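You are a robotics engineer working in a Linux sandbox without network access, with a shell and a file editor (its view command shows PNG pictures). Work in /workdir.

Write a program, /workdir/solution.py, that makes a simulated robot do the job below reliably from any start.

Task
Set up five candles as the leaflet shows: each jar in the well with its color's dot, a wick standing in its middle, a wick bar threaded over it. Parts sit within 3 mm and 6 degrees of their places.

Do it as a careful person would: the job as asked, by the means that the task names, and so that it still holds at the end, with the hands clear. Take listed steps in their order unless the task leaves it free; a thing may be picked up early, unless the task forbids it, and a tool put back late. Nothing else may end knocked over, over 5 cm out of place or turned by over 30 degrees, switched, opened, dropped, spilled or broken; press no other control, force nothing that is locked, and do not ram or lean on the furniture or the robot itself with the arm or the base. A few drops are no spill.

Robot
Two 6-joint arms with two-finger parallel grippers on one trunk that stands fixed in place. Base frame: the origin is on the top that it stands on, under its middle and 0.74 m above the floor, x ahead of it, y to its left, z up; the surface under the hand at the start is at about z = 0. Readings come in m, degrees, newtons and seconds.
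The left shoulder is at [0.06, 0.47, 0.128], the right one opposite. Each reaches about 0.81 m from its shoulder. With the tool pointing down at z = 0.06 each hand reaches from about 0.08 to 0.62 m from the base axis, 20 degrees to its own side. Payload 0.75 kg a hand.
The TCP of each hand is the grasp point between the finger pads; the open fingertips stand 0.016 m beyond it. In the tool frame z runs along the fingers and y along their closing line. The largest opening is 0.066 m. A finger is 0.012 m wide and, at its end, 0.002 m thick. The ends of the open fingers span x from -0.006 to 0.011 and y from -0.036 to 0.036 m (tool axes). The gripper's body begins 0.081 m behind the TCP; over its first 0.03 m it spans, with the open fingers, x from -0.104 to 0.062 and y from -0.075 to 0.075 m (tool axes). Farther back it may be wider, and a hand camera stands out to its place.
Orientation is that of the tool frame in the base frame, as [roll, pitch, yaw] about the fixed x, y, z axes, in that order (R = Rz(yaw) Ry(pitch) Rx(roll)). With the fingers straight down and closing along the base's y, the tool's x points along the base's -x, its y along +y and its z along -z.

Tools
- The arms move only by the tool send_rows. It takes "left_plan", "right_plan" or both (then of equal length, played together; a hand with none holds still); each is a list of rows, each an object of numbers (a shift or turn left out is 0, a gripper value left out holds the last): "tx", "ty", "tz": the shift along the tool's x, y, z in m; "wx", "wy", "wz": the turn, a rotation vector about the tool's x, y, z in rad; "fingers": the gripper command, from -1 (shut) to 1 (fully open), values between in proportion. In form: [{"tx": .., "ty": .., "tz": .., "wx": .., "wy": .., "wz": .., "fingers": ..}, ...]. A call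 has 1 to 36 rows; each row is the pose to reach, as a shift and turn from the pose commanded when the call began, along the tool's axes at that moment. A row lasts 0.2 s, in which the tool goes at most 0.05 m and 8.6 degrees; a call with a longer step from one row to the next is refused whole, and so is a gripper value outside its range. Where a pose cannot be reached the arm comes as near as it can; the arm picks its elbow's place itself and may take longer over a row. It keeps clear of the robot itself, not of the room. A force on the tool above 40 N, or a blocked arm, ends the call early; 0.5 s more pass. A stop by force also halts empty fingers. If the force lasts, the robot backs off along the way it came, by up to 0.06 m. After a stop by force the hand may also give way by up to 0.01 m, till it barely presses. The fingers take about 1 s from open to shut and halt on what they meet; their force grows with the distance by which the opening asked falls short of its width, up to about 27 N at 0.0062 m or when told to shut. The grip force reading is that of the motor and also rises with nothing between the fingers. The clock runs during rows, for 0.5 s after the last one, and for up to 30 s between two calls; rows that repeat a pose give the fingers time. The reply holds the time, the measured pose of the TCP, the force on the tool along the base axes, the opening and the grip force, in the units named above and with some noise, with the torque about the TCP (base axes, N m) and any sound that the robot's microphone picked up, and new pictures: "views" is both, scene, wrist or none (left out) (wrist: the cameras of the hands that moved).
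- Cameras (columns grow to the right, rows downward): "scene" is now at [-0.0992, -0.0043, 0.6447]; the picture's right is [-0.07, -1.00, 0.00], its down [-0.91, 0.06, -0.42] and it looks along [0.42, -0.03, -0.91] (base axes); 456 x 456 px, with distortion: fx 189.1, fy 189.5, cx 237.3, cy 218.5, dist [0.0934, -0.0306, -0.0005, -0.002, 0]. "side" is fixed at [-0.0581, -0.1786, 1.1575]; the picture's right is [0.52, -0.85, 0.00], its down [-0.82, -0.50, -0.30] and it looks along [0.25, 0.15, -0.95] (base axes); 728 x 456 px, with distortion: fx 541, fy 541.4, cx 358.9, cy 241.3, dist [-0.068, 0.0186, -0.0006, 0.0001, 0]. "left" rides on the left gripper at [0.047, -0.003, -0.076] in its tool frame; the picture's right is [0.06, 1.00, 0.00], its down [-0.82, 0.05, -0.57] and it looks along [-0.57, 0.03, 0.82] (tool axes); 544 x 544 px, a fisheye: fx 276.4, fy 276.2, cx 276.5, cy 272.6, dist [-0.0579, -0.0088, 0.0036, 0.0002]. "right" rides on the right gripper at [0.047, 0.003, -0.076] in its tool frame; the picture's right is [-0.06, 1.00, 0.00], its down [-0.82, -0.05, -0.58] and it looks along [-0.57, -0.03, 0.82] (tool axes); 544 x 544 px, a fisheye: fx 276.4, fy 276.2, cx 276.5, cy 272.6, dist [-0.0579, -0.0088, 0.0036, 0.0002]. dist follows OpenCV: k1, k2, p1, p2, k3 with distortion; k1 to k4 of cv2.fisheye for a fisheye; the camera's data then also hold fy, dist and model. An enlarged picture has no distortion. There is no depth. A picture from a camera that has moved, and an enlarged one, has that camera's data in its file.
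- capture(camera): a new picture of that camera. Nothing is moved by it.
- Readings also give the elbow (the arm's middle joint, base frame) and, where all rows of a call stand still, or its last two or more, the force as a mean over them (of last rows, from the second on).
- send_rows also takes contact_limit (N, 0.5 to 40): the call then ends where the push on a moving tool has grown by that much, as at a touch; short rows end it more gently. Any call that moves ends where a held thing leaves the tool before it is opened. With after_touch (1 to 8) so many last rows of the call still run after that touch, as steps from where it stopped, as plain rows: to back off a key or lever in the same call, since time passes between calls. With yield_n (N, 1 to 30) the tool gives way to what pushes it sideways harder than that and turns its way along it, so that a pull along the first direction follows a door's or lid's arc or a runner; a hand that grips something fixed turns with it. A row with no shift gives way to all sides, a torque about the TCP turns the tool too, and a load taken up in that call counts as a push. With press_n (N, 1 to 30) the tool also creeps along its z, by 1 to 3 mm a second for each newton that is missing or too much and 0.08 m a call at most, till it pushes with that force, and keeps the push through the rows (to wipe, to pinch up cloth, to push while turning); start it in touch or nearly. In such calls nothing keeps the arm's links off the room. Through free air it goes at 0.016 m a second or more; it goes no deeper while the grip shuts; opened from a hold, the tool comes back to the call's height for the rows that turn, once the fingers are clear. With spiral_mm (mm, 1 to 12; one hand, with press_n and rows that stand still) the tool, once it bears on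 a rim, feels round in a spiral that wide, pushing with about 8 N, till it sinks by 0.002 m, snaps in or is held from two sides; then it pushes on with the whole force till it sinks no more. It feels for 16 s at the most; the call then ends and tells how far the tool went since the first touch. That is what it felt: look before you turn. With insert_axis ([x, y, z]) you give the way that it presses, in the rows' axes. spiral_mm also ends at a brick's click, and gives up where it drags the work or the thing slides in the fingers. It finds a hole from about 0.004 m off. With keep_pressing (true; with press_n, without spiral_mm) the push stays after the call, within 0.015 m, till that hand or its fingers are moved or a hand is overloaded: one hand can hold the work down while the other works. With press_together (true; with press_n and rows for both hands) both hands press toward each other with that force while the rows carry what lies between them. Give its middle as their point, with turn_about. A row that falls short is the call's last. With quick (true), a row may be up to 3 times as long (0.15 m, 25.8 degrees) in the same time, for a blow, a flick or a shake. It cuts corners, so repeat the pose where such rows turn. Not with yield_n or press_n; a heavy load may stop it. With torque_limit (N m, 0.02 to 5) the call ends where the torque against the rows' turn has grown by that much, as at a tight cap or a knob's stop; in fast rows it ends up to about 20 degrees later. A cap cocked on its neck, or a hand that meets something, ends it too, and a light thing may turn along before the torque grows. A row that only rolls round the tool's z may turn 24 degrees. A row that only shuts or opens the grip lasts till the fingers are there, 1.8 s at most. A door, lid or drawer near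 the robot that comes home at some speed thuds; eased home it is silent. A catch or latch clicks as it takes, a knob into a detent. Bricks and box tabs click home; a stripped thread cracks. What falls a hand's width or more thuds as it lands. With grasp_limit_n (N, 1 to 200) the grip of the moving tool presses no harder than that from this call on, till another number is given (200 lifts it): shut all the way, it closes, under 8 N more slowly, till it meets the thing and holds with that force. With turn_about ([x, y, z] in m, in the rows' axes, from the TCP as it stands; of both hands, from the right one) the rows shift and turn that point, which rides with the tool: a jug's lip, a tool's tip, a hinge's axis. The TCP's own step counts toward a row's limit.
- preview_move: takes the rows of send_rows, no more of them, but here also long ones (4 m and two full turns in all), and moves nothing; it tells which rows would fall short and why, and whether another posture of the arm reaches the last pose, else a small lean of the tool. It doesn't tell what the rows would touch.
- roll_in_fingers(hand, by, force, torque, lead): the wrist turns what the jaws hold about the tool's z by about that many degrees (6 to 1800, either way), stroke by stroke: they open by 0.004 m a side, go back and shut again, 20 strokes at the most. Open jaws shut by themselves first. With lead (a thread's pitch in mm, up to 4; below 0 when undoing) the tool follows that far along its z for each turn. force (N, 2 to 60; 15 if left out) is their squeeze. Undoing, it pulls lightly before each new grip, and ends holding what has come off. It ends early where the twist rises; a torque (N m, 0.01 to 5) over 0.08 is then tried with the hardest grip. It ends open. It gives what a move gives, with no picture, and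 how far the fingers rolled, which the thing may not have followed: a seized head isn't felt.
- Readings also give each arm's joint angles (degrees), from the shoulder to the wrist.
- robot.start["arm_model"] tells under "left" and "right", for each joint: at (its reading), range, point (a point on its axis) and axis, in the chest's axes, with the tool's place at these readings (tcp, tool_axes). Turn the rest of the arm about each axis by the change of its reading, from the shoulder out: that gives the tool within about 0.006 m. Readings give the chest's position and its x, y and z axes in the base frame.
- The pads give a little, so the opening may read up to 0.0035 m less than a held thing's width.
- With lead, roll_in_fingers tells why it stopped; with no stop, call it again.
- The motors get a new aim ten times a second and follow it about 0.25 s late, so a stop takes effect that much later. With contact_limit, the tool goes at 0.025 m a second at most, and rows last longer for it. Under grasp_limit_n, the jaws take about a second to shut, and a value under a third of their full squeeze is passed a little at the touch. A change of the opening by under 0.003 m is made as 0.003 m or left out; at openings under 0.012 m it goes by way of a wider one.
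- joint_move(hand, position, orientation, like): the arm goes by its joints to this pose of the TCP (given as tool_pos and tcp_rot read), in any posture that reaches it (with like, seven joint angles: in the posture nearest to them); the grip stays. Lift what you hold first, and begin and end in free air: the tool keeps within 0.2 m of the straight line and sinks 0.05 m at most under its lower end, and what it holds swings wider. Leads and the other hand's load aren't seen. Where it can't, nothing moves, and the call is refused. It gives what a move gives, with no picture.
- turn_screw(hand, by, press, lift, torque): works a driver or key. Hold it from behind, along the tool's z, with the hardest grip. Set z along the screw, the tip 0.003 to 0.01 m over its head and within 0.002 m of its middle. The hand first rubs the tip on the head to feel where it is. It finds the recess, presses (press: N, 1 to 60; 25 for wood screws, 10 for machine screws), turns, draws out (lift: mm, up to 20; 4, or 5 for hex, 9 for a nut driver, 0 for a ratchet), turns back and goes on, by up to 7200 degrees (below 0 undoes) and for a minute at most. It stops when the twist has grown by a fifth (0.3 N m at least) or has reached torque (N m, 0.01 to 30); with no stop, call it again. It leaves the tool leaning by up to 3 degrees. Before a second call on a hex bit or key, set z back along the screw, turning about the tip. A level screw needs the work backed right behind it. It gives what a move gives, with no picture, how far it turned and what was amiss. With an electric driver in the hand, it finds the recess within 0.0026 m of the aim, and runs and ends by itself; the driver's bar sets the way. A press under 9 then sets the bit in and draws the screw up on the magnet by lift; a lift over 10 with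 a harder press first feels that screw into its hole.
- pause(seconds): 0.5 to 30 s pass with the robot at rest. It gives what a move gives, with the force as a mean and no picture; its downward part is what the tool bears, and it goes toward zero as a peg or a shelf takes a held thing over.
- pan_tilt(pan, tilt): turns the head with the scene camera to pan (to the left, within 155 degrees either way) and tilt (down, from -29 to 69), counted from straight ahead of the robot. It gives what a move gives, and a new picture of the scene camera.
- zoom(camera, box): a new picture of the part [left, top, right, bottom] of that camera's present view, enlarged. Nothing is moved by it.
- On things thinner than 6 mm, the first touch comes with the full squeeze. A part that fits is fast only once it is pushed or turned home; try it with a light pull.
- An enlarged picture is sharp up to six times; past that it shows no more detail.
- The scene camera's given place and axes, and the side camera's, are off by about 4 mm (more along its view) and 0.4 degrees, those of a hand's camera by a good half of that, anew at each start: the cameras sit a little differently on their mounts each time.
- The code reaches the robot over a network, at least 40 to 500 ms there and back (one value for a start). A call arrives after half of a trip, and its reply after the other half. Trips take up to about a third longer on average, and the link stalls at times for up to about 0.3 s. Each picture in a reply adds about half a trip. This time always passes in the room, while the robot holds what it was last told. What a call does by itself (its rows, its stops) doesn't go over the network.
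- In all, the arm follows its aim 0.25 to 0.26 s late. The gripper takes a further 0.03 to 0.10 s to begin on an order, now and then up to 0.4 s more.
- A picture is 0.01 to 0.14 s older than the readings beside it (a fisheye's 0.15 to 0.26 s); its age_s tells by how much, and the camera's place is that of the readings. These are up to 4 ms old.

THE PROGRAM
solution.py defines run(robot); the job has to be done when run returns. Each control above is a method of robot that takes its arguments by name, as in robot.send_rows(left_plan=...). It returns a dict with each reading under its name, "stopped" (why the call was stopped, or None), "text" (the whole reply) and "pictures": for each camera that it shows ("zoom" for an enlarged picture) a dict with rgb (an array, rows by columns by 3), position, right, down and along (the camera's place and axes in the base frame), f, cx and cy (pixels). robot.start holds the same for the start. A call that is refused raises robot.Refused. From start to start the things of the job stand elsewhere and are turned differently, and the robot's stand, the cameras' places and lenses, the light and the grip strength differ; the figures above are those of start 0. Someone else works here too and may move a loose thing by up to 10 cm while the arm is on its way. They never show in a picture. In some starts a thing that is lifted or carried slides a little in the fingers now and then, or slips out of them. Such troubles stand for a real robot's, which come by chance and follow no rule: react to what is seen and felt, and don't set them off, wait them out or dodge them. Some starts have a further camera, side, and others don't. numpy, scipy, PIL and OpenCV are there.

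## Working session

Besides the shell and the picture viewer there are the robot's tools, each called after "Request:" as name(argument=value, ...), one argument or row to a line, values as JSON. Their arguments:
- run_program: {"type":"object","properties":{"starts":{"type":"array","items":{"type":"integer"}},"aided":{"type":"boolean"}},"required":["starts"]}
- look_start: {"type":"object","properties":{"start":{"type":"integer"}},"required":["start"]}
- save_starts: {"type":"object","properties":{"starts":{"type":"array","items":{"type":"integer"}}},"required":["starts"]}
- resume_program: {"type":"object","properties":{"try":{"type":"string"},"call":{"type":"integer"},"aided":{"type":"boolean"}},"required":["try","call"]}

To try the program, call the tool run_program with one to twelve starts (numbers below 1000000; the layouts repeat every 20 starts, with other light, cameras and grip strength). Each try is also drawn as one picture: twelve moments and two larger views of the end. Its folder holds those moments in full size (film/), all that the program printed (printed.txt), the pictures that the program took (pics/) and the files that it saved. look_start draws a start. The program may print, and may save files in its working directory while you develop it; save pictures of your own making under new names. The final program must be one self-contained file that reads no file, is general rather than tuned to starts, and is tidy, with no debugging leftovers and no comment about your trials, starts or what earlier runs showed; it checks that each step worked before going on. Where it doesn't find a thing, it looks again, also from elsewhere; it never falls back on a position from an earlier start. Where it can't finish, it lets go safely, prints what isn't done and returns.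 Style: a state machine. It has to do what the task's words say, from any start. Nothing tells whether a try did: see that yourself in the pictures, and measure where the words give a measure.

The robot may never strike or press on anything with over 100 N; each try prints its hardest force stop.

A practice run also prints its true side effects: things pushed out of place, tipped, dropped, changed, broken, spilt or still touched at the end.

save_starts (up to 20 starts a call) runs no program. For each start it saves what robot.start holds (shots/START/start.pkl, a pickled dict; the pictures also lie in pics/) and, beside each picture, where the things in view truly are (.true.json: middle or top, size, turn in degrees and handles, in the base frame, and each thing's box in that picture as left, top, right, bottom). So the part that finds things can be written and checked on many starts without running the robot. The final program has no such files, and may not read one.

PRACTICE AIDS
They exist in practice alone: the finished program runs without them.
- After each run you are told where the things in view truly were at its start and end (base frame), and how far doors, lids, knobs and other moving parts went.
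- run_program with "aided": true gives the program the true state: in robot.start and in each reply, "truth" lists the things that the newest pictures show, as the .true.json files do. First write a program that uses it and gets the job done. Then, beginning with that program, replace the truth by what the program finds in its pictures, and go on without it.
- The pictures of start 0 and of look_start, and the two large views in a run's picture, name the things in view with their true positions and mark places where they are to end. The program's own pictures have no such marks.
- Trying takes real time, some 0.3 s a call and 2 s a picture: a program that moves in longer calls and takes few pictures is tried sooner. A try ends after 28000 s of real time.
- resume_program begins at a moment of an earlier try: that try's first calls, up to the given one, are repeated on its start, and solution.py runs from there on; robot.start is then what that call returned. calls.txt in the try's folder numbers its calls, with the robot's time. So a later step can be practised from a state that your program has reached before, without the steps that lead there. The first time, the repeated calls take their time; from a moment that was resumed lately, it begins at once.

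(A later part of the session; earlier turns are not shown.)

```bash
cd /workdir; cat dev/p6*.py
```

```text
# ---------------------------------------------------------------- the things on the table

PAD = np.array([0.002, 0, 0.008])
SLATE_BOXES = [((SLATE_FAR - SLATE_NEAR) / 2, SLATE_HALF, 0, SLATE_TOP)]
HOLDER_BOXES = [(HOLDER_L, HOLDER_W, 0, HOLDER_H)]
LEAFLET_BOXES = [(LEAFLET_W * (1 - k / 12), LEAFLET_L, 0.004, LEAFLET_H * (k + 1) / 12) for k in range(12)]
POLE_BOXES = [(0, 0, 0.055, 0.03), (0, 0, 0.04, 1)]
ARM_BASE_BOXES = [(0, 0, 0.115, 0.03), (0, 0, 0.075, 0.16)]


class Thing:
    """Something at the pose T that fills upright boxes: half length, half width, rounding and height of each."""

    def __init__(self, T, boxes):
        self.T, self.boxes = T, boxes

    @property
    def place(self):
        return self.T[:3, 3]

    @property
    def core(self):
        """Points well within it."""
        length, width, _, height = self.boxes[0]
        return apply(self.T, grid(np.linspace(-0.95, 0.95, 20) * length, np.linspace(-0.7, 0.7, 5) * width, [0.7 * height]))

    def blocks(self):
        """For each box its middle, its direction, its size and its top."""
        return [(*self.place[:2], *unit(self.T[:2, 0]), *box[:3], self.place[2] + box[3]) for box in self.boxes]


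class Part(Thing):
    """A part of a candle. Its frame has the origin in the middle of its foot.

    It is gripped at grip_height by fingers that come from the distance clear and keep hover off the table.
    In a candle its foot is at the height seat, and it is free to move sideways from the height entry on.
    """

    turns, tilts, rolls, hover = range(0, 360, 15), (0, 10, 20, 30), (0,), 0.002

    def __init__(self, T=np.eye(4)):
        self.T = T

    @property
    def lying(self):
        return bool(lean(self.T) > 45)

    @property
    def body(self):
        return apply(self.T, self.points)

    @property
    def core(self):
        return (self.body + self.middle(self.T)) / 2

    def middle(self, T):
        return apply(T, self.height / 2 * UP)

    def blocks(self):
        if lean(self.T) < 3:
            return super().blocks()
        middle, size, angle = cv2.minAreaRect(self.body[:, :2].astype(np.float32))
        return [(*middle, *about('z', angle)[:2, 0], *np.divide(size, 2), 0, self.body[:, 2].max())]

    def resting(self, middle, yaw=0.0, tilt=0.0, base=0.0):
        """The pose on a level base, with the middle over a place and the top leaning toward the heading yaw."""
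        R = about('z', yaw) @ about('y', tilt)
        return pose((*(middle - self.height / 2 * R[:, 2])[:2], base - (self.points @ R[2]).min()), R)

    def grips(self, lying):
        """Each grip's tilt and roll, and the tool's pose in the part's frame."""
        tilts = [side * tilt for tilt in (45, 55, 70, 90, 110) for side in (1, -1)] if lying else self.tilts
        return [(tilt, roll, pose(self.grip_height * UP, about('x', roll)) @ tool_pose((0, 0, 0), 0, tilt) @ pose(-PAD))
                for roll in self.rolls for tilt in tilts]

    def between_pads(self, held):
        """The pose in the tool's frame into which the shutting fingers bring the part."""
        axis, gripped = unit(held[:3, 2] * (1, 0, 1)), apply(held, self.grip_height * UP) * (1, 0, 1)
        return pose(gripped - self.grip_height * axis, np.column_stack([np.cross((0, 1, 0), axis), (0, 1, 0), axis]))

    def fit_in(self, view, frame, guess, *search):
        """A fit of the part near a guess, with the search told in the axes of some other frame."""
        M = inv(frame) @ guess
        fit = locate(view, frame, mounted(M, self.outline(guess)), *search)
        fit.T = fit.T @ M
        return fit

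    def fit(self, view, guess, reach=0.012, tries=3):
        """A fit of the part, as it rests on something, within reach of a guess."""
        frame = pose((*self.middle(guess)[:2], apply(guess, self.points)[:, 2].min()))
        play = 0.1 if 3 < lean(guess) < 80 else 0.012
        return self.fit_in(view, frame, guess, [0.01, 0.01, 0.002, play, play, 0.1],
                           twists(x=(reach, 0.0008), y=(reach, 0.0008)), tries, 1.2, (4, 3, 2, 2))

    def fit_held(self, view, guess):
        """A fit of the part between the pads, where it can slide and swing."""
        frame = guess @ pose(self.grip_height * UP)
        stayed = self.fit_in(view, frame, guess, self.play, twists(), 1, 1.2, (3, 2, 2))
        slides = twists(x=(self.play[0] * 4 / 3, self.play[0] / 3), z=(0.009, 0.0005), ry=(0.12, 0.015))
        slid = self.fit_in(view, frame, guess, self.play, slides - (0, 0, 0.003, 0, 0, 0), 6)
        return slid if slid.quality > stayed.quality + 0.03 else stayed

    def sits(self, fit, seat):
        """Whether a fit shows the part on its seat."""
        twisted = abs(wrap(heading(fit.T[:3, 0]) - heading(seat[:3, 0]), 180)) if len(self.turns) == 2 else 0
        return (fit.quality > self.good and max(lean(fit.T), twisted) < 4
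                and np.linalg.norm(fit.T[:3, 3] + self.height * fit.T[:3, 2] - seat[:3, 3] - self.height * UP) < 0.003)


class Jar(Part):
    boxes, height, flat = [(0, 0, JAR_R, JAR_H)], JAR_H, 90
    points = np.vstack([ring(z * UP, radius, 16)[0]
                        for z, radius in ((0, JAR_R / 2), (0, JAR_R), (JAR_H / 2, JAR_R), (JAR_H, JAR_R))])
    width, opening, grip_height, clear = 2 * JAR_R, FULL_OPENING, 0.044, 0.04
    seat, entry = WELL_FLOOR, SLATE_TOP + 0.02
    play, good = [0.003, 0.001, 0.003, 0.01, 0.04, 1e-4], 0.58

    def __init__(self, colour):
        super().__init__()
        self.colour, self.name = colour, colour + ' jar'

    def outline(self, T):
        return lambda eye: jar_outline(eye, sunk=abs(T[2, 3] - WELL_FLOOR) < 0.001 and lean(T) < 3)

    def fit_held(self, view, guess):
        return super().fit_held(view.tinted(), guess)


class Wick(Part):
    name, threaded = 'wick', False
    boxes, height, flat = [(0, 0, TAB_R, TAB_H), (0, 0, 0.005, WICK_H)], WICK_H, 95
    points = np.vstack([ring((0, 0, 0), TAB_R, 12)[0]] + [ring(z * UP, WICK_R, 4)[0] for z in np.linspace(0, WICK_H, 7)])
    width, opening, grip_height, clear, hover = 2 * WICK_R, 0.024, WICK_H - 0.014, 0.032, 0.0
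    seat, entry = WELL_FLOOR + JAR_FLOOR, WELL_FLOOR + JAR_H + 0.015
    play, good = [0.0004, 0.001, 0.003, 0.02, 0.05, 1e-4], 0.7

    def outline(self, T):
        return wick_outline


class Bar(Part):
    name = 'bar'
    boxes, height = [(BAR_L, BAR_W, 0, BAR_H)], BAR_H
    points = grid(np.linspace(-BAR_L, BAR_L, 9), [-BAR_W, BAR_W], [0, BAR_H])
    turns, tilts, rolls = (0, 180), (0, 10, 20, 28, 35), (0, 11, -11, 18, -18)
    width, opening, grip_height, clear = 2 * BAR_W, 0.036, 0.0125, 0.025
    seat, entry = WELL_FLOOR + JAR_H - BAR_FOOT, WELL_FLOOR + JAR_FLOOR + WICK_H + 0.012
    play, good = [0.003, 0.001, 0.002, 0.03, 0.05, 0.03], 0.75

    def outline(self, T):
        return bar_outline


STAGES = (Jar, Wick, Bar)


class Table:
    """What is known of the things on the table."""

    def __init__(self, arms, slate, colours):
        self.slate, self.colours = slate, colours
        self.plate = Thing(slate @ pose(((SLATE_NEAR + SLATE_FAR) / 2, 0, 0)), SLATE_BOXES)
        self.fixtures = [self.plate, Thing(pose(), POLE_BOXES)]
        self.fixtures += [Thing(pose(arm.shoulder * (1, 1, 0)), ARM_BASE_BOXES) for arm in arms]
        self.holder, self.leaflets, self.loose, self.placed = None, [], [], {}
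        self.bare, self.doubts = False, []

    @property
    def parts(self):
        return self.loose + list(self.placed.values())

    @property
    def things(self):
        return [thing for thing in self.fixtures + [self.holder] + self.leaflets + self.parts if thing]

    def seat(self, kind, well):
        return self.slate @ pose((0, well_place(well)[1], kind.seat))

    def nearest_well(self, place):
        return min(range(5), key=lambda well: apart(place, self.seat(Jar, well)[:3, 3]))

    def on_slate(self, place):
        x, y, _ = apply(inv(self.plate.T), place)
        return abs(x) < SLATE_BOXES[0][0] and abs(y) < SLATE_HALF

    def is_bare(self, place, radius):
        """Whether nothing but the table's top has been seen around a place."""
        cells = np.rint((np.vstack([place, ring(place, radius, 12)[0]])[:, :2] - TABLE_AREA[0]) / 0.01).astype(int)
        return bool(self.bare[tuple(np.clip(cells, 0, np.subtract(self.bare.shape, 1)).T)].mean() > 0.9)

    def missing(self):
        """One new part for each of those whose place is not known."""
        names = Counter(part.name for part in self.parts)
        return ([Jar(colour) for colour in self.colours if not names[colour + ' jar']]
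                + [kind() for kind in (Wick, Bar) for _ in range(5 - names[kind.name])])

    def past_parts(self, view):
        """The view without what jars and bars hide."""
        return view.without([part.body for part in self.parts if not isinstance(part, Wick)], 4)

    def forget(self, thing):
        gone = [thing]
        if thing is self.holder:
            self.holder, gone = None, [part for part in self.loose if isinstance(part, Wick)]
        self.loose = [part for part in self.loose if part not in gone]
        self.placed = {task: part for task, part in self.placed.items() if part not in gone}

    def vanished(self, view):
        """The things in whose places a view from the head shows the bare table. Wicks are too thin to tell."""
        bare = view.paint('table')
        self.bare = np.maximum(Overhead(view, 0, 0.01).take(bare) > 0.5, self.bare)
        return [thing for thing in [self.plate, self.holder] + self.loose if thing and not isinstance(thing, Wick)
                and sample(bare, view.pixels(thing.core)).mean() > (0.4 if isinstance(thing, Part) else 0.15)]

    def slate_stays(self, view):
        fit = Fit(self.past_parts(view), self.slate, slate_outline, [0.002, 0.002, 0.001, 0.002, 0.002, 0.01], (4, 3, 2, 2))
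        return fit.quality > 0.45 and apart(fit.place, self.slate[:3, 3]) < 0.004

    def survey(self, views):
        """Takes note of what some views of the whole table show."""
        for thing in [thing for view in views for thing in self.vanished(view)]:
            self.forget(thing)
        self.find_holder(views)
        self.leaflets = self.leaflets or [Thing(T, LEAFLET_BOXES) for T in find_leaflets(views[-1])]
        self.discover(views)

    def find_holder(self, views):
        fits = [fit for view in views for fit in find_blocks(view, 'dark wood', (HOLDER_L, HOLDER_W, HOLDER_H), holder_outline, 1)]
        fit = best_of(fits) if fits else None
        if fit and fit.quality > 0.6 and not (self.holder and apart(fit.place, self.holder.place) < 0.006):
            self.forget(self.holder)
            self.holder = Thing(on_level(fit.T), HOLDER_BOXES)

    def discover(self, views):
        """Looks for the missing parts in some views: first for standing ones, then for fallen ones."""
        if not self.holder:
            self.find_holder(views)
        for fallen in (False, True):
            for sought in {part.name: part for part in self.missing()}.values():
                search = {Jar: self.jar_fits, Wick: self.wick_fits, Bar: self.bar_fits}[type(sought)]
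                for fit in sorted((fit for view in views for fit in search(view, sought, fallen)), key=lambda fit: -fit.merit):
                    part = next((part for part in self.missing() if part.name == sought.name), None)
                    if part and fit.quality > part.good and self.is_new(part, fit.T):
                        part.T = fit.T if lean(fit.T) > 3 else upright(fit.T)
                        self.loose.append(part)

    def is_new(self, part, T):
        """Whether a part seen at T is none of the known ones, and was not looked for there in vain before."""
        def near(others):
            return sum(name == part.name and apart(part.middle(T), place) < 0.015 for name, place in others)
        return not near((other.name, other.middle(other.T)) for other in self.parts) and near(self.doubts) < 2

    def jar_fits(self, view, jar, fallen):
        for blob in find_blobs(view, jar.colour):
            for base in (0, WELL_FLOOR, SLATE_TOP):
                place = view.at_height(jar.middle(blob), base + JAR_H / 2)
                in_well = apart(place, self.seat(Jar, self.nearest_well(place))[:3, 3]) < 0.02
                if in_well if base == WELL_FLOOR else self.on_slate(place) == (base > 0):
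                    fit = jar.fit(view, jar.resting(place, base=base), 0.018)
                    if fallen:
                        rough = best_of(jar.fit(view, jar.resting(place, yaw, tilt, base), 0.014, 1)
                                        for yaw in range(0, 360, 15) for tilt in (20, jar.flat))
                        other = jar.fit(view, rough.T, 0.004)
                        yield other if other.quality > fit.quality + 0.12 else fit
                    elif fit.quality > 0.65:
                        yield fit

    def wick_fits(self, view, wick, fallen):
        wells = [well for well in range(5) if (Jar, well) in self.placed and (Wick, well) not in self.placed]
        if not fallen:
            for T in [self.holder.T @ pose((k * HOLDER_PITCH, 0, HOLDER_FLOOR)) for k in range(-2, 3) if self.holder]:
                if self.is_new(wick, T) and stem_seen(view, T) > 0.6:
                    yield wick.fit(view, T, 0.005)
            yield from (wick.fit(view, self.seat(Wick, well)) for well in wells)
            return
        for well in wells:
            centre = self.seat(Wick, well)[:3, 3]
            rough = best_of(wick.fit(view, wick.resting(centre + about('z', yaw) @ (0.012, 0, 0), yaw, tilt, Wick.seat), 0.008, 1)
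                            for yaw in range(0, 360, 20) for tilt in (8, 18, 28))
            yield wick.fit(view, rough.T, 0.003)
        standing, lying = find_stems(view)
        yield from (wick.fit(view, T, 0.006) for T in standing if self.is_new(wick, T))
        for T in lying:
            base = SLATE_TOP * self.on_slate(T[:3, 3])
            yield best_of(wick.fit(view, wick.resting(T[:3, 3], heading(T[:3, 0]) + yaw, wick.flat, base)) for yaw in (0, 180))

    def bar_fits(self, view, bar, fallen):
        for base in (SLATE_TOP, Bar.seat) if fallen else (0,):
            for fit in find_blocks(view, 'light wood', (BAR_L, BAR_W, BAR_H), bar_outline, 9, base):
                if fit.quality > 0.8 and self.on_slate(fit.place) == fallen:
                    yield fit
```

```bash
cd /workdir; cat dev/p7*.py
```

```text
# ---------------------------------------------------------------- planning

STAND_OFF = 0.035

# An arm takes a part with the tool at the pose grasp in the part's frame, and brings it to the pose goal.
Move = namedtuple('Move', 'cost arm part tilt grasp goal', defaults=[np.inf] + [None] * 5)


def cheapest(moves):
    return min(moves, key=lambda move: move.cost, default=Move())


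class Space:
    """The free room among some things."""

    def __init__(self, things):
        self.blocks = np.array([block for thing in things for block in thing.blocks()], np.float32).T

    def gap(self, points):
        """The least distance from the points to any of the things."""
        x, y, cos, sin, length, width, rounding, top = self.blocks
        px, py, pz = points.T.astype(np.float32)[:, :, None]
        along, across = np.abs((px - x) * cos + (py - y) * sin), np.abs((py - y) * cos - (px - x) * sin)
        aside = np.hypot(np.maximum(along - length, 0), np.maximum(across - width, 0)) - rounding
        return float(np.hypot(np.maximum(aside, 0), np.maximum(pz - top, 0)).min())

    def room(self, arm, T, points):
        """The gap left by the forearm and by points that go with the tool at T."""
        wrist = apply(T, (0, 0, -0.2))
        reach = np.array([0, 0.06, 0.12]) * (arm.stretch(T) > 0.45)
        forearm = wrist + reach[:, None] * unit(arm.shoulder - wrist)
        return min(self.gap(apply(T, points)), self.gap(forearm) - 0.035)

    def hold(self, arm, part, T, rise, grip, limit=np.inf, lifts=(0,)):
        """The cost and the tool's pose of the best way to have the part at T in a grip and to rise from there.

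        lifts: by how much the hand may stay higher than the grip asks, so as to keep clear of things.
        """
        points, options, best = hand_points(part.opening), [], (limit, None)
        for angle in part.turns:
            tool = T @ pose(R=about('z', angle)) @ grip
            heights = apply(tool, points)[:, 2]
            lift, stretch = max(part.hover - heights.min(), 0), max(arm.stretch(tool), arm.stretch(raised(tool, rise)))
            twisted = abs(wrap(heading(-tool[:3, 0]) - heading(tool[:3, 3] - arm.shoulder)))
            if stretch < 0.588 and twisted < 165 and lift < 0.008 and heights[points[:, 2] < -0.05].min() + lift > 0.022:
                effort = (twisted / 100) ** 2 + (max(stretch - 0.53, 0) / 0.04) ** 2 + ((180 - lean(tool)) / 28) ** 2
                options += [(effort + more / 0.001, raised(tool, lift + more)) for more in lifts if lift + more < 0.008]
        for effort, tool in sorted(options, key=lambda option: option[0]):
            if effort >= best[0]:
                break
            room = self.room(arm, tool, points)
            cost = effort + (max(0.022 - room, 0) / 0.008) ** 2
            if room > 0.004 and cost < best[0]:
                back = arm.backed(tool, part.clear + STAND_OFF)
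                if self.room(arm, back, points) > 0.01 and all(arm.solve(T) is not None for T in (tool, raised(tool, rise), back)):
                    best = (cost, tool)
        return best if best[1] is not None else (np.inf, None)

    def route(self, arm, goal, points):
        """Poses that lead to the goal, low and short and clear of things."""
        def room(T):
            return min(self.room(arm, T, points), apply(T, points)[:, 2].min() + 0.008)

        def spare(T):
            return room(T) + 0.003 - min([0.022] + [there + 0.4 * apart(T[:3, 3], end) for end, there in ends])

        start = arm.tool
        a, b, ends = start[:3, 3], goal[:3, 3], [(T[:3, 3], room(T)) for T in (start, goal)]
        first, last = heading(a - arm.shoulder), heading(b - arm.shoulder)
        vias = [(t, arm.shoulder + about('z', first + t * (last - first)) @ (radius, 0, 0))
                for t in (0.2, 0.5, 0.8) for radius in (0.2, 0.26, 0.33, 0.4, 0.47)]
        options = [(3 * z + (apart(a, b) if via is None else 0.03 + apart(a, via) + apart(via, b)), z, t, via)
                   for z in np.arange(min(a[2], b[2]), max(a[2], b[2], 0.26) + 0.02, 0.02) for t, via in [(0, None)] + vias]
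        best = (-0.012, None)
        for _, z, t, via in sorted(options, key=lambda option: option[0]):
            poses = [arm.drawn_in(raised(T, max(z - T[2, 3], 0))) for T in (start, goal)] + [goal]
            if via is not None:
                near = start if t < 0.4 else goal
                R = about('z', heading(via - arm.shoulder) - heading(near[:3, 3] - arm.shoulder)) @ near[:3, :3]
                poses.insert(1, arm.drawn_in(pose((*via[:2], max(z, a[2] + t * (b[2] - a[2]))), R)))
            if min(map(spare, poses)) > best[0]:
                least = min((spare(arm.true(q)) for q in arm.path(poses, 0.02)), default=-1)
                if least > 0:
                    return poses
                best = max(best, (least, poses), key=lambda item: item[0])
        if best[1] is None:
            raise Trouble('no free way')
        return best[1]


class Planner:
    """Finds out which arm can move a part in which grip."""

    def __init__(self, table, arms, failures):
        self.table, self.arms, self.failures = table, arms, failures

    def space(self, part, T):
        """The room for a hand that has a part at T. With a bar, it may reach into the jar below."""
        return Space(thing for thing in self.table.things if thing is not part and not (
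            isinstance(part, Bar) and isinstance(thing, Jar) and apart(thing.place, T[:3, 3]) < JAR_R))

    def rise(self, part, T):
        """How far a part has to be lifted from T to be free."""
        return max(part.entry - T[2, 3], 0.02) if self.table.on_slate(part.middle(T)) else 0.02

    def direct(self, part, start, goal, limit=np.inf):
        """The cheapest move of a part from one pose to another in one grip, if it costs less than the limit."""
        best, here, there = Move(), self.space(part, start), self.space(part, goal)
        for tilt, roll, grip in part.grips(lean(start) > 45):
            for arm in self.arms:
                cost = 0.7 * abs(roll) + 3 * self.failures[part.name, arm.side, tilt]
                first, tool = here.hold(arm, part, start, self.rise(part, start), grip, limit - cost, (0, 0.003, 0.006))
                if tool is not None:
                    closed = inv(part.between_pads(inv(tool) @ start))
                    cost += first + there.hold(arm, part, goal, self.rise(part, goal), closed, limit - cost - first)[0]
                    if cost < limit:
                        best, limit = Move(cost, arm, part, tilt, inv(start) @ tool, goal), cost
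        return best

    def spots(self, part, near):
        """Upright poses on the bare table where a part may be put down: near a place, and between the arms."""
        space, radius = self.space(part, pose()), max(part.boxes[0][0], part.boxes[0][2])
        places = [(place, space.gap(place[None]) - radius)
                  for place in grid(np.arange(0.1, 0.47, 0.02), np.arange(-0.4, 0.41, 0.02), [0])]
        places = [(place, min(room, 0.04)) for place, room in places if room > 0.015 and self.table.is_bare(place, radius)]
        chosen = []
        for count, distance in ((4, lambda place: apart(place, near)),
                                (11, lambda place: max(apart(place, arm.shoulder) for arm in self.arms))):
            for place, _ in sorted(places, key=lambda item: distance(item[0]) - 3 * item[1]):
                if len(chosen) < count and all(apart(place, other) > 0.05 for other in chosen):
                    chosen.append(place)
        return [pose(place, about('z', heading(place - arm.shoulder)))
                for place in chosen for arm in self.arms[:1 if len(part.turns) > 2 else 2]]

    def aside(self, part, away_from=None):
        """A move that stands a part on the bare table, or else lays it where it can be stood up."""
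        best = Move()
        spots = [spot for spot in self.spots(part, part.place)
                 if away_from is None or apart(spot[:3, 3], away_from.place) > 0.13]
        for spot in spots:
            best = cheapest([best, self.direct(part, part.T, spot, best.cost)])
        if best.arm is None and part.lying:
            for place in (spot[:3, 3] for spot in spots):
                for arm in self.arms:
                    spot = part.resting(place, heading(arm.shoulder - place), part.flat)
                    if self.space(part, spot).gap(apply(spot, part.points)) > 0.015:
                        best = cheapest([best, self.relay(part, spot, pose(place), best.cost)])
        return best

    def relay(self, part, spot, goal, limit):
        """The first of two moves that bring a part to a goal by way of a spot, with the cost of both."""
        rest = self.direct(part, spot, goal, limit - 3).cost + 3
        move = self.direct(part, part.T, spot, 2 * (limit - rest)) if rest < limit else Move()
        return move._replace(cost=rest + move.cost / 2)

    def toward(self, parts, seat):
        """The best move that brings one of some parts to a seat, or on its way there."""
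        best, standing = Move(), [part for part in parts if not part.lying]
        for part in standing:
            best = cheapest([best, self.direct(part, part.T, seat, best.cost)])
        for part in standing if best.cost > 7 else []:
            for spot in self.spots(part, part.place):
                best = cheapest([best, self.relay(part, spot, seat, best.cost)])
        return best if best.arm else cheapest(self.aside(part) for part in parts if part.lying)

    def clearing(self, parts):
        """A move that takes a loose neighbour away from one of some parts."""
        pairs = [(apart(part.place, other.place), part, other) for part in parts for other in self.table.loose]
        moves = (self.aside(other, part) for distance, part, other in sorted(pairs, key=lambda pair: pair[0])
                 if other is not part and distance < 0.11)
        return next((move for move in moves if move.arm), Move())
```

```bash
cd /workdir; cat dev/p8*.py dev/rec.py
```

```text
# ---------------------------------------------------------------- the job

class Job:
    """A state machine: each state is a method that returns the next one."""

    def __init__(self, robot):
        self.robot, self.arms = robot, [Arm(robot, side) for side in ('left', 'right')]
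        self.wide = self.head = self.table = self.planner = None
        self.arm = self.part = self.move = self.task = self.held = self.target = None
        self.failures, self.troubles, self.tries, self.rounds, self.reviews = Counter(), 0, 0, 0, 0
        self.searched, self.last_lost = False, np.zeros(3)

    def run(self):
        state = self.prepare
        while state:
            self.robot.note('state', state.__name__, self.part and self.part.name, self.arm and self.arm.side, self.task and self.task[1])
            try:
                state = state()
            except (Trouble, self.robot.Refused) as trouble:
                print(f'{state.__name__}: {trouble}')
                self.troubles += 1
                state = self.recover if self.troubles < 7 else self.give_up if self.troubles < 9 else None
        undone = [f'{kind.__name__.lower()} {well + 1}' for kind in STAGES for well in range(5)
                  if not self.table or (kind, well) not in self.table.placed]
        print('Not done, counted from the left: ' + ', '.join(undone) if undone else 'All five candles are set up.')

    # -- looking

    def zoom(self, centre, half):
        """An enlarged view from the head of a square around a place."""
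        corners = self.wide.pixels(np.asarray(centre) + grid([-half, half], [-half, half], [0]))
        size = self.wide.usable.shape[0] - 1
        reach = min(np.ptp(corners, axis=0).max(), size) / 2
        middle = np.clip((corners.min(0) + corners.max(0)) / 2, reach, size - reach)
        box = [int(v) for v in (*(middle - reach), *(middle + reach))]
        view = View(self.robot.zoom(camera='scene', box=box)['pictures']['zoom'])
        view.T = self.head @ view.given
        self.robot.note('view', view.T, None, None, None)
        return view

    def watch(self):
        """Finds again, from the head, the loose parts that someone has moved."""
        view = View(self.robot.capture(camera='scene')['pictures']['scene'])
        view.T = self.head @ view.given
        for thing in self.table.vanished(view):
            if thing is self.table.plate:
                raise Trouble('the slate has been moved')
            if self.held is None or thing is not self.part:
                self.lose(thing, self.zoom(thing.place, 0.17))

    def lose(self, thing, *views):
        """Gives up what is known of a thing, and looks for it in some views."""
        self.searched, self.last_lost = False, thing.place
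        self.table.forget(thing)
        self.table.discover(views)
        self.robot.note('lose', getattr(thing, 'name', 'holder'), thing.T, [(p.name, p.T) for p in self.table.loose[-1:]], len(self.table.missing()))

    def look(self, arm):
        """A view from the hand. Where it shows the slate well, the arm is placed in the world by that."""
        arm.drift, slate = np.eye(4), self.table.slate
        view = arm.look()
        if self.held is not None:
            self.part.T = arm.tool @ self.held
        clear = self.table.past_parts(arm.past_hand(view))
        if len(arm.sightings) < 3:
            limit = np.radians(4 if arm.sightings else 8)
            turns = twists(rx=(limit, 0.0105), ry=(limit, 0.0105), rz=(limit, 0.035))[:, 3:] @ view.T[:3, :3].T @ slate[:3, :3]
            moves = np.c_[np.cross(apply(inv(slate), view.T[:3, 3]), turns), turns]
            fit = locate(clear, slate, slate_outline, [0.02] * 3 + [0.1] * 3, moves, 2, 3, (10, 8, 5, 3, 2, 2))
        else:
            fit = Fit(clear, slate, slate_outline, [0.002] * 3 + [0.006] * 3, (8, 5, 3, 2, 2))
        self.robot.note('slate', arm.side, fit.quality, fit.matched.sum(), twist_of(inv(slate) @ fit.T))
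        if fit.matched.sum() > max(30, 0.7 * fit.seen.sum()) or fit.matched.sum() > max(50, 0.45 * fit.seen.sum()):
            arm.drift = slate @ inv(arm.learn(view, fit, slate))
            view.T = arm.tool @ arm.mount()
        self.robot.note('view', view.T, arm.mount(), arm.opening, arm.drift)
        return view

    def see_held(self):
        """Measures how the part lies in the hand, and gives a view of what lies behind it."""
        arm, part = self.arm, self.part
        view = self.look(arm)
        fit = part.fit_held(view, arm.tool @ self.held)
        self.robot.note('held', fit.quality, fit.T, arm.tool @ self.held, arm.opening)
        if fit.quality < 0.45 or not self.holding():
            raise Trouble(f'the {part.name} is not seen in the hand')
        part.T, self.held = fit.T, inv(arm.tool) @ fit.T
        return arm.past_hand(view).without([part.body])

    def sight(self):
        """Looks at the part to be taken. True if it is about where it was thought to be, and still to be moved."""
        part, table = self.part, self.table
        view = self.arm.past_hand(self.look(self.arm))
        fit = part.fit(view, part.T)
        self.robot.note('near', fit.quality, fit.T, part.T)
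        if fit.quality < part.good:
            table.doubts.append((part.name, part.middle(part.T)))
            self.lose(part, view)
            return False
        same = apart(fit.place, part.place) < 0.01 and fit.T[:3, 2] @ part.T[:3, 2] > 0.98
        part.T = fit.T if lean(fit.T) > 3 else upright(fit.T)
        return not self.accept(part, fit, self.task) and same

    def accept(self, part, fit, task):
        """Counts a task as done if a fit shows the part on its seat."""
        kind, well = task
        if not isinstance(part, kind) or not part.sits(fit, self.table.seat(kind, well)):
            return False
        self.table.forget(part)
        part.T, self.table.placed[task], self.troubles = on_level(fit.T, kind.seat), part, 0
        return True

    # -- moving

    def holding(self):
        return self.held is not None and self.arm.opening > max(self.part.width - 0.0045, 0.0008)

    def travel(self, arm, goal, opening=None):
        arm.drift, points = np.eye(4), hand_points(max(arm.opening, opening or 0))
        carried = self.part if self.held is not None and arm is self.arm else None
        if carried:
            points = np.vstack([points, apply(self.held, carried.points)])
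        space = Space(thing for thing in self.table.things if thing is not carried)
        arm.move(*space.route(arm, goal, points), opening=opening)

    def park(self, *arms):
        for arm in arms:
            if np.linalg.norm(way(arm.tool, arm.parking)[:3]) > 0.03:
                self.travel(arm, arm.parking)

    def make_way(self, arm):
        self.park(*(other for other in self.arms if other is not arm))

    def bring(self, T, speed):
        """Moves the held part to a pose."""
        self.arm.move(T @ inv(self.held), speed=speed)

    def height(self):
        """How far the held part is above its target."""
        return (self.arm.tool @ self.held)[2, 3] - self.target[2, 3]

    def align(self, goal, above, point=np.eye(4)):
        """Brings a point of the held part above a goal, from where it will sink right onto that."""
        for _ in range(4):
            self.arm.settle(goal, self.held @ point, above, 0.0007)
            self.see_held()
            miss = self.arm.miss(goal, self.held @ point, above)
            self.robot.note('align', miss)
            if np.hypot(*miss[:2]) < 0.0009 and abs(miss[2]) < 0.0025:
                break

    def let_go(self):
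        arm, part = self.arm, self.part
        T, self.held = arm.tool @ self.held, None
        part.T = pose((*T[:2, 3], self.target[2, 3]), self.target[:3, :3])
        arm.grip(part.opening)
        arm.move(arm.backed(arm.tool, part.clear + 0.01), speed=0.06)

    def again(self, state, why):
        self.tries += 1
        if self.tries > 4:
            raise Trouble(why)
        return state

    def blame(self):
        """Makes the move that has just failed dearer, and its task later."""
        if self.move:
            self.failures.update([self.task, (self.part.name, self.arm.side, self.move.tilt)])
            self.move = None

    # -- states: getting to know the table

    def prepare(self):
        for arm in self.arms:
            arm.anchor()
            arm.move(arm.drawn_in(raised(arm.tool, max(0.28 - arm.tool[2, 3], 0))), arm.parking, opening=FULL_OPENING)
        return self.orient

    def orient(self):
        """Finds the slate, which then tells where the cameras truly are, and the colours of its dots."""
        self.head = np.eye(4)
        for pan in (-10, 10, -30):
            self.wide = View(self.robot.pan_tilt(pan=pan, tilt=60)['pictures']['scene'])
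            for rough in find_slate(self.wide):
                view = self.zoom(rough.place, 0.24)
                for fit in find_slate(view):
                    dots = view.pixels(apply(fit.T, [well_place(well) + (DOT_X, 0, 0) for well in range(5)]))
                    colours = [COLOURS[k] for k in np.argmax([sample(view.paint(c), dots) for c in COLOURS], 0)]
                    if fit.quality > 0.5 and len(set(colours)) == 5:
                        self.table, self.head = Table(self.arms, on_level(fit.T), colours), on_level(fit.T) @ inv(fit.T)
                        self.planner = Planner(self.table, self.arms, self.failures)
                        return self.survey
        print('The slate with its five dots is not to be seen.')
        return None

    def survey(self):
        self.park(*self.arms)
        views = [self.zoom((0.29, y, 0), 0.27) for y in (0.2, -0.1, -0.42)]
        if not any(map(self.table.slate_stays, views)):
            return self.again(self.orient, 'the slate is not where it was')
        self.table.survey(views)
        self.robot.note('survey', self.table.slate, self.table.colours, [(p.name, p.T) for p in self.table.loose], [t.T for t in [self.table.holder] + self.table.leaflets if t])
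        return self.calibrate

    def calibrate(self):
        """Has each arm learn how far its readings are off, by looking at the slate from several sides."""
        slate = self.table.slate
        for arm in self.arms[::-1]:
            if len(arm.sightings) < 3:
                self.make_way(arm)
                self.travel(arm, tool_pose((0.22, 0.25 * arm.sign, 0.2), -50 * arm.sign), FULL_OPENING)
                arm.find_mount()
                along = np.clip(apply(inv(slate), arm.shoulder)[1], -0.12, 0.12)
                for swing, tilt, height, shift in ((0, 15, 0.29, 0), (-45, 0, 0.25, 0), (45, 10, 0.25, 0.08), (0, 25, 0.23, 0.2)):
                    centre = apply(slate, (0, along + shift * (arm.sign < 0), 0))
                    yaw = heading(centre - arm.shoulder) + swing
                    eye = centre + about('z', yaw) @ (-height * np.tan(np.radians(tilt + 8)), 0, height)
                    self.travel(arm, arm.drawn_in(tool_pose(eye, yaw, tilt) @ pose(-arm.nominal_mount[:3, 3])))
                    self.look(arm)
                if len(arm.sightings) < 3:
                    raise Trouble(f'the {arm.side} hand does not see the slate')
        return self.scan

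    def scan(self):
        """Looks with the hands' cameras for the parts that the head does not see."""
        space, stands = Space(self.table.things), []
        for arm in self.arms:
            for yaw, radius in grid(np.array([-100, -65, -30, 5]) * arm.sign, [0.22, 0.42]):
                T = tool_pose(arm.shoulder * (1, 1, 0) + about('z', yaw) @ (radius, 0, 0.17), yaw, 15)
                if space.room(arm, T, hand_points(FULL_OPENING)) > 0.03 and arm.solve(T) is not None:
                    stands.append((arm, T))
        for arm, T in sorted(stands, key=lambda stand: apart(stand[1][:3, 3], self.last_lost)):
            if self.table.missing():
                self.make_way(arm)
                self.travel(arm, T, FULL_OPENING)
                self.table.discover([arm.past_hand(self.look(arm))])
        self.searched = True
        return self.choose

    def choose(self):
        """Picks the next move. A loose part on the slate goes first; then jars, wicks and bars have their turns."""
        table, self.move, self.rounds = self.table, None, self.rounds + 1
        self.watch()
        if table.missing() and not self.searched:
            return self.survey
        tasks = [(kind, well) for stage, kind in enumerate(STAGES) for well in range(5)
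                 if (kind, well) not in table.placed and self.failures[kind, well] < 8
                 and (stage == 0 or (STAGES[stage - 1], well) in table.placed)]
        if not tasks or self.rounds > 100:
            return self.review
        tasks = [(kind, well) for kind, well in tasks if kind is tasks[0][0]]
        self.task = min(tasks, key=lambda task: self.failures[task] // 2)
        parts = [part for part in table.loose if self.suits(part, self.task)]
        strays = [part for part in table.loose if table.on_slate(part.middle(part.T))]
        if strays:
            stray = max(strays, key=lambda part: STAGES.index(type(part)))
            own = [task for task in tasks if self.suits(stray, task)]
            if own:
                self.task, parts = min(own, key=lambda task: apart(table.seat(*task)[:3, 3], stray.place)), [stray]
            else:
                self.move = self.planner.aside(stray)
        if not self.move or not self.move.arm:
            self.move = self.planner.toward(parts, table.seat(*self.task))
        if not self.move.arm:
            self.move = self.planner.clearing(parts)
        if not self.move.arm:
            self.failures[self.task] += 3
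            self.move, self.searched = None, False
            return self.choose
        self.arm, self.part = self.move.arm, self.move.part
        self.robot.note('plan', self.part.name, self.arm.side, self.move.cost, self.part.T @ self.move.grasp, self.move.goal)
        return self.approach

    def suits(self, part, task):
        return isinstance(part, task[0]) and (not isinstance(part, Jar) or part.colour == self.table.colours[task[1]])

    # -- states: moving a part

    def approach(self):
        arm, part = self.arm, self.part
        self.make_way(arm)
        self.travel(arm, arm.backed(part.T @ self.move.grasp, part.clear + STAND_OFF), part.opening)
        if not self.sight():
            return self.choose
        arm.move(arm.backed(part.T @ self.move.grasp, part.clear), speed=0.08)
        return self.take if self.sight() else self.choose

    def take(self):
        arm, part = self.arm, self.part
        grasp = part.T @ self.move.grasp
        arm.settle(arm.backed(grasp, part.clear), within=0.002, height=0.008, tries=2)
        arm.learn_lag(*arm.move(grasp, speed=0.04))
        arm.settle(grasp, within=0.001, height=0.0015, tries=5)
        arm.grip(0)
        self.robot.note('gripped', arm.opening, arm.tool)
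        self.held = part.between_pads(inv(arm.tool) @ part.T)
        if not self.holding() or arm.opening > part.width + 0.002:
            self.held = None
            raise Trouble(f'the fingers have not shut on the {part.name}')
        return self.lift

    def lift(self):
        T = self.arm.tool @ self.held
        rise = self.planner.rise(self.part, T)
        if rise > 0.02 and 3 < lean(T) < 45:
            T = upright(T)
            self.bring(raised(T, 0.006), 0.03)
        self.arm.move(self.arm.drawn_in(raised(T, rise) @ inv(self.held)), speed=0.05)
        self.see_held()
        return self.carry

    def carry(self):
        """Brings the part over its goal; if there is none, or the grip does not allow it, over a spot on the table."""
        arm, part, planner = self.arm, self.part, self.planner
        self.watch()
        for goal in ([self.move.goal] if self.move else []) + planner.spots(part, part.place):
            rise = planner.rise(part, goal)
            tool = planner.space(part, goal).hold(arm, part, goal, rise, inv(self.held))[1]
            if tool is not None:
                self.target, self.tries = tool @ self.held, 0
                self.travel(arm, raised(tool, rise))
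                if not self.table.on_slate(goal[:3, 3]):
                    return self.put_down
                return {Jar: self.insert_jar, Wick: self.insert_wick, Bar: self.thread_bar}[type(part)]
        raise Trouble(f'no place for the {part.name}')

    def put_down(self):
        self.see_held()
        self.arm.settle(raised(self.target, 0.006), self.held, within=0.003, tries=2)
        self.bring(raised(self.target, -0.0025), 0.015)
        self.let_go()
        self.troubles = 0
        return self.choose

    def insert_jar(self):
        depth = SLATE_TOP - WELL_FLOOR
        self.see_held()
        self.align(raised(self.target, depth - 0.001), 0.0045)
        self.arm.sink(self.height() - depth + 0.004, self.held[:3, 3])
        self.robot.note('down', 0, way(self.target, self.arm.tool @ self.held), self.arm.aim - self.arm.q)
        if self.height() > depth - 0.0015:
            self.bring(raised(self.target, depth - 0.006), 0.015)
        if self.height() < depth - 0.0015:
            self.bring(raised(self.target, -0.003), 0.015)
            self.see_held()
        self.robot.note('down', 1, way(self.target, self.arm.tool @ self.held), self.arm.aim - self.arm.q)
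        if self.height() < 0.003:
            return self.release
        self.bring(raised(self.target, depth + 0.012), 0.04)
        return self.again(self.insert_jar, 'the jar does not go into its well')

    def insert_wick(self):
        jar = self.table.placed[Jar, self.task[1]]
        view = self.see_held()
        if not self.tries:
            seat = self.table.seat(Jar, self.task[1])
            fit = jar.fit(view, seat, 0.002)
            self.robot.note('jar', fit.quality, way(seat, fit.T))
            if jar.sits(fit, seat):
                off = fit.place - seat[:3, 3]
                jar.T[:2, 3] = seat[:2, 3] + off[:2] * 0.0009 / max(np.hypot(*off[:2]), 0.0009)
            self.target[:2, 3] = jar.place[:2]
            self.bring(raised(self.target, 0.02), 0.05)
            self.see_held()
        self.align(raised(self.target, 0.001), 0.004)
        self.arm.sink(self.height() + 0.0025, self.held[:3, 3])
        foot = self.see_held().at_height(self.part.place, Wick.seat)
        self.robot.note('down', 0, way(self.target, self.arm.tool @ self.held), self.arm.aim - self.arm.q)
        self.robot.note('foot', foot - jar.place)
        if apart(foot, jar.place) < 0.0015 and self.height() < 0.002:
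            return self.release
        if self.height() < 0:
            self.target[:2, 3] = (jar.place + self.part.place - foot)[:2]
        self.bring(raised(self.target, 0.012), 0.04)
        return self.again(self.insert_wick, 'the wick does not come to the middle of its jar')

    def thread_bar(self):
        """Holds the bar aside to see the wick's tip, and then lowers its hole over that."""
        arm, wick, hole = self.arm, self.table.placed[Wick, self.task[1]], pose(BAR_FOOT * UP)
        high, seat = raised(self.target, Bar.entry - Bar.seat), self.table.seat(Wick, self.task[1])
        for T in sorted((high @ pose((0.03, y, 0)) @ inv(self.held) for y in (-0.022, 0.022)), key=arm.stretch):
            arm.move(arm.drawn_in(T), speed=0.06)
            view = self.see_held()
            fit = wick.fit(view, wick.T, 0.003)
            self.robot.note('tip', fit.quality, apply(fit.T, WICK_H * UP) - apply(seat, WICK_H * UP), fit.T)
            if wick.sits(fit, seat):
                break
        else:
            self.lose(wick, view)
            raise Trouble('the wick does not stand in its place')
        goal = pose(apply(fit.T, (WICK_H - 0.001) * UP), self.target[:3, :3])
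        self.bring(raised(goal, 0.014) @ inv(hole), 0.05)
        self.align(goal, 0.0045, hole)
        arm.sink(0.006 - way(self.part.T @ hole, goal)[2], (self.held @ hole)[:3, 3])
        self.see_held()
        self.robot.note('down', 0, way(goal, self.part.T @ hole), arm.aim - arm.q)
        if way(goal, self.part.T @ hole)[2] < -0.002:
            return self.seat_bar
        self.bring(high, 0.04)
        return self.again(self.thread_bar, 'the wick does not go through the bar')

    def seat_bar(self):
        self.target[:2, 3] = self.table.placed[Jar, self.task[1]].place[:2]
        self.bring(raised(self.target, 0.01), 0.02)
        self.arm.settle(raised(self.target, BAR_FOOT), self.held, 0.003, 0.001, tries=4)
        self.bring(raised(self.target, -0.002), 0.015)
        self.see_held()
        self.robot.note('down', 1, way(self.target, self.part.T), self.arm.aim - self.arm.q)
        if self.height() < 0.0025 and apart(self.part.place, self.target[:3, 3]) < 0.002:
            return self.release
        return self.again(self.seat_bar, 'the bar does not sit on its jar')

    def release(self):
        self.let_go()
        return self.check

    def check(self):
        part, seat = self.part, self.table.seat(*self.task)
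        view = self.arm.past_hand(self.look(self.arm))
        fit = part.fit(view, seat, 0.003)
        self.robot.note('check', fit.quality, way(seat, fit.T))
        if not self.accept(part, fit, self.task):
            print(f'check: the {part.name} is not in its place')
            self.blame()
            self.lose(part, view)
        return self.choose

    # -- states: troubles and the end

    def recover(self):
        """Backs off. A part still held is put down; one that is gone from the hand is looked for."""
        self.blame()
        arm = self.arm
        if self.holding():
            self.part.T = arm.tool @ self.held
            self.bring(raised(self.part.T, min(self.planner.rise(self.part, self.part.T), 0.015)), 0.04)
        elif arm:
            if self.held is not None:
                self.part.T, self.held = arm.tool @ self.held, None
                self.lose(self.part)
            if arm.opening < self.part.opening - 0.003:
                arm.grip(self.part.opening)
            arm.move(arm.drawn_in(raised(arm.tool, 0.04 if arm.tool[2, 3] < 0.2 else 0.005)), speed=0.06)
        for stopped in (arm for arm in self.arms if arm.stopped):
            stopped.anchor()
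        return self.lift if self.holding() else self.survey if self.table else self.prepare

    def review(self):
        """Looks at the candles from the head, with the hands clear. What seems amiss is taken up again."""
        table, self.reviews = self.table, self.reviews + 1
        self.park(*self.arms)
        count = len(table.placed)
        for well in range(5):
            view = self.zoom(table.seat(Bar, well)[:3, 3], 0.12)
            for kind in STAGES[::-1]:
                part = table.placed.get((kind, well))
                if part and (kind is Bar or (Bar, well) not in table.placed):
                    fit = part.fit(view, table.seat(kind, well), 0.003)
                    self.robot.note('review', part.name, fit.quality, way(table.seat(kind, well), fit.T))
                    if not part.sits(fit, table.seat(kind, well)):
                        table.forget(part)
                        table.loose.append(part)
        return self.choose if len(table.placed) < count and self.reviews < 3 else None

    def give_up(self):
        """Sets down what is held where it is, and takes the hands away."""
        if self.holding():
            self.part.T = self.arm.tool @ self.held
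            drop = min(self.planner.space(self.part, pose()).gap(self.part.body), self.part.body[:, 2].min())
            self.target = raised(self.part.T, -drop)
            self.bring(self.target, 0.03)
            self.let_go()
        self.held = None
        self.park(*self.arms if self.table else [])


def run(robot):
    Job(robot).run()


import pickle as _pickle, traceback as _tb
class Recorder:
    def __init__(self, robot):
        self._robot, self._log, self.start, self.Refused = robot, [], robot.start, robot.Refused
        self._log.append(('start', {}, dict(robot.start)))
    def __getattr__(self, name):
        def call(**k):
            try: r = getattr(self._robot, name)(**k)
            except self.Refused as e:
                self._log.append((name, k, str(e))); raise
            self._log.append((name, k, {**r, 'pictures': {c: {a: b for a, b in p.items() if a != 'rgb'} for c, p in (r.get('pictures') or {}).items()}}))
            return r
        return call
    def note(self, *a): self._log.append(('note', {}, a))
_inner = run
def run(robot):
    r = Recorder(robot)
    try: _inner(r)
    except Exception: print(_tb.format_exc()[-900:])
    finally: _pickle.dump(r._log, open('log.pkl', 'wb'))
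```

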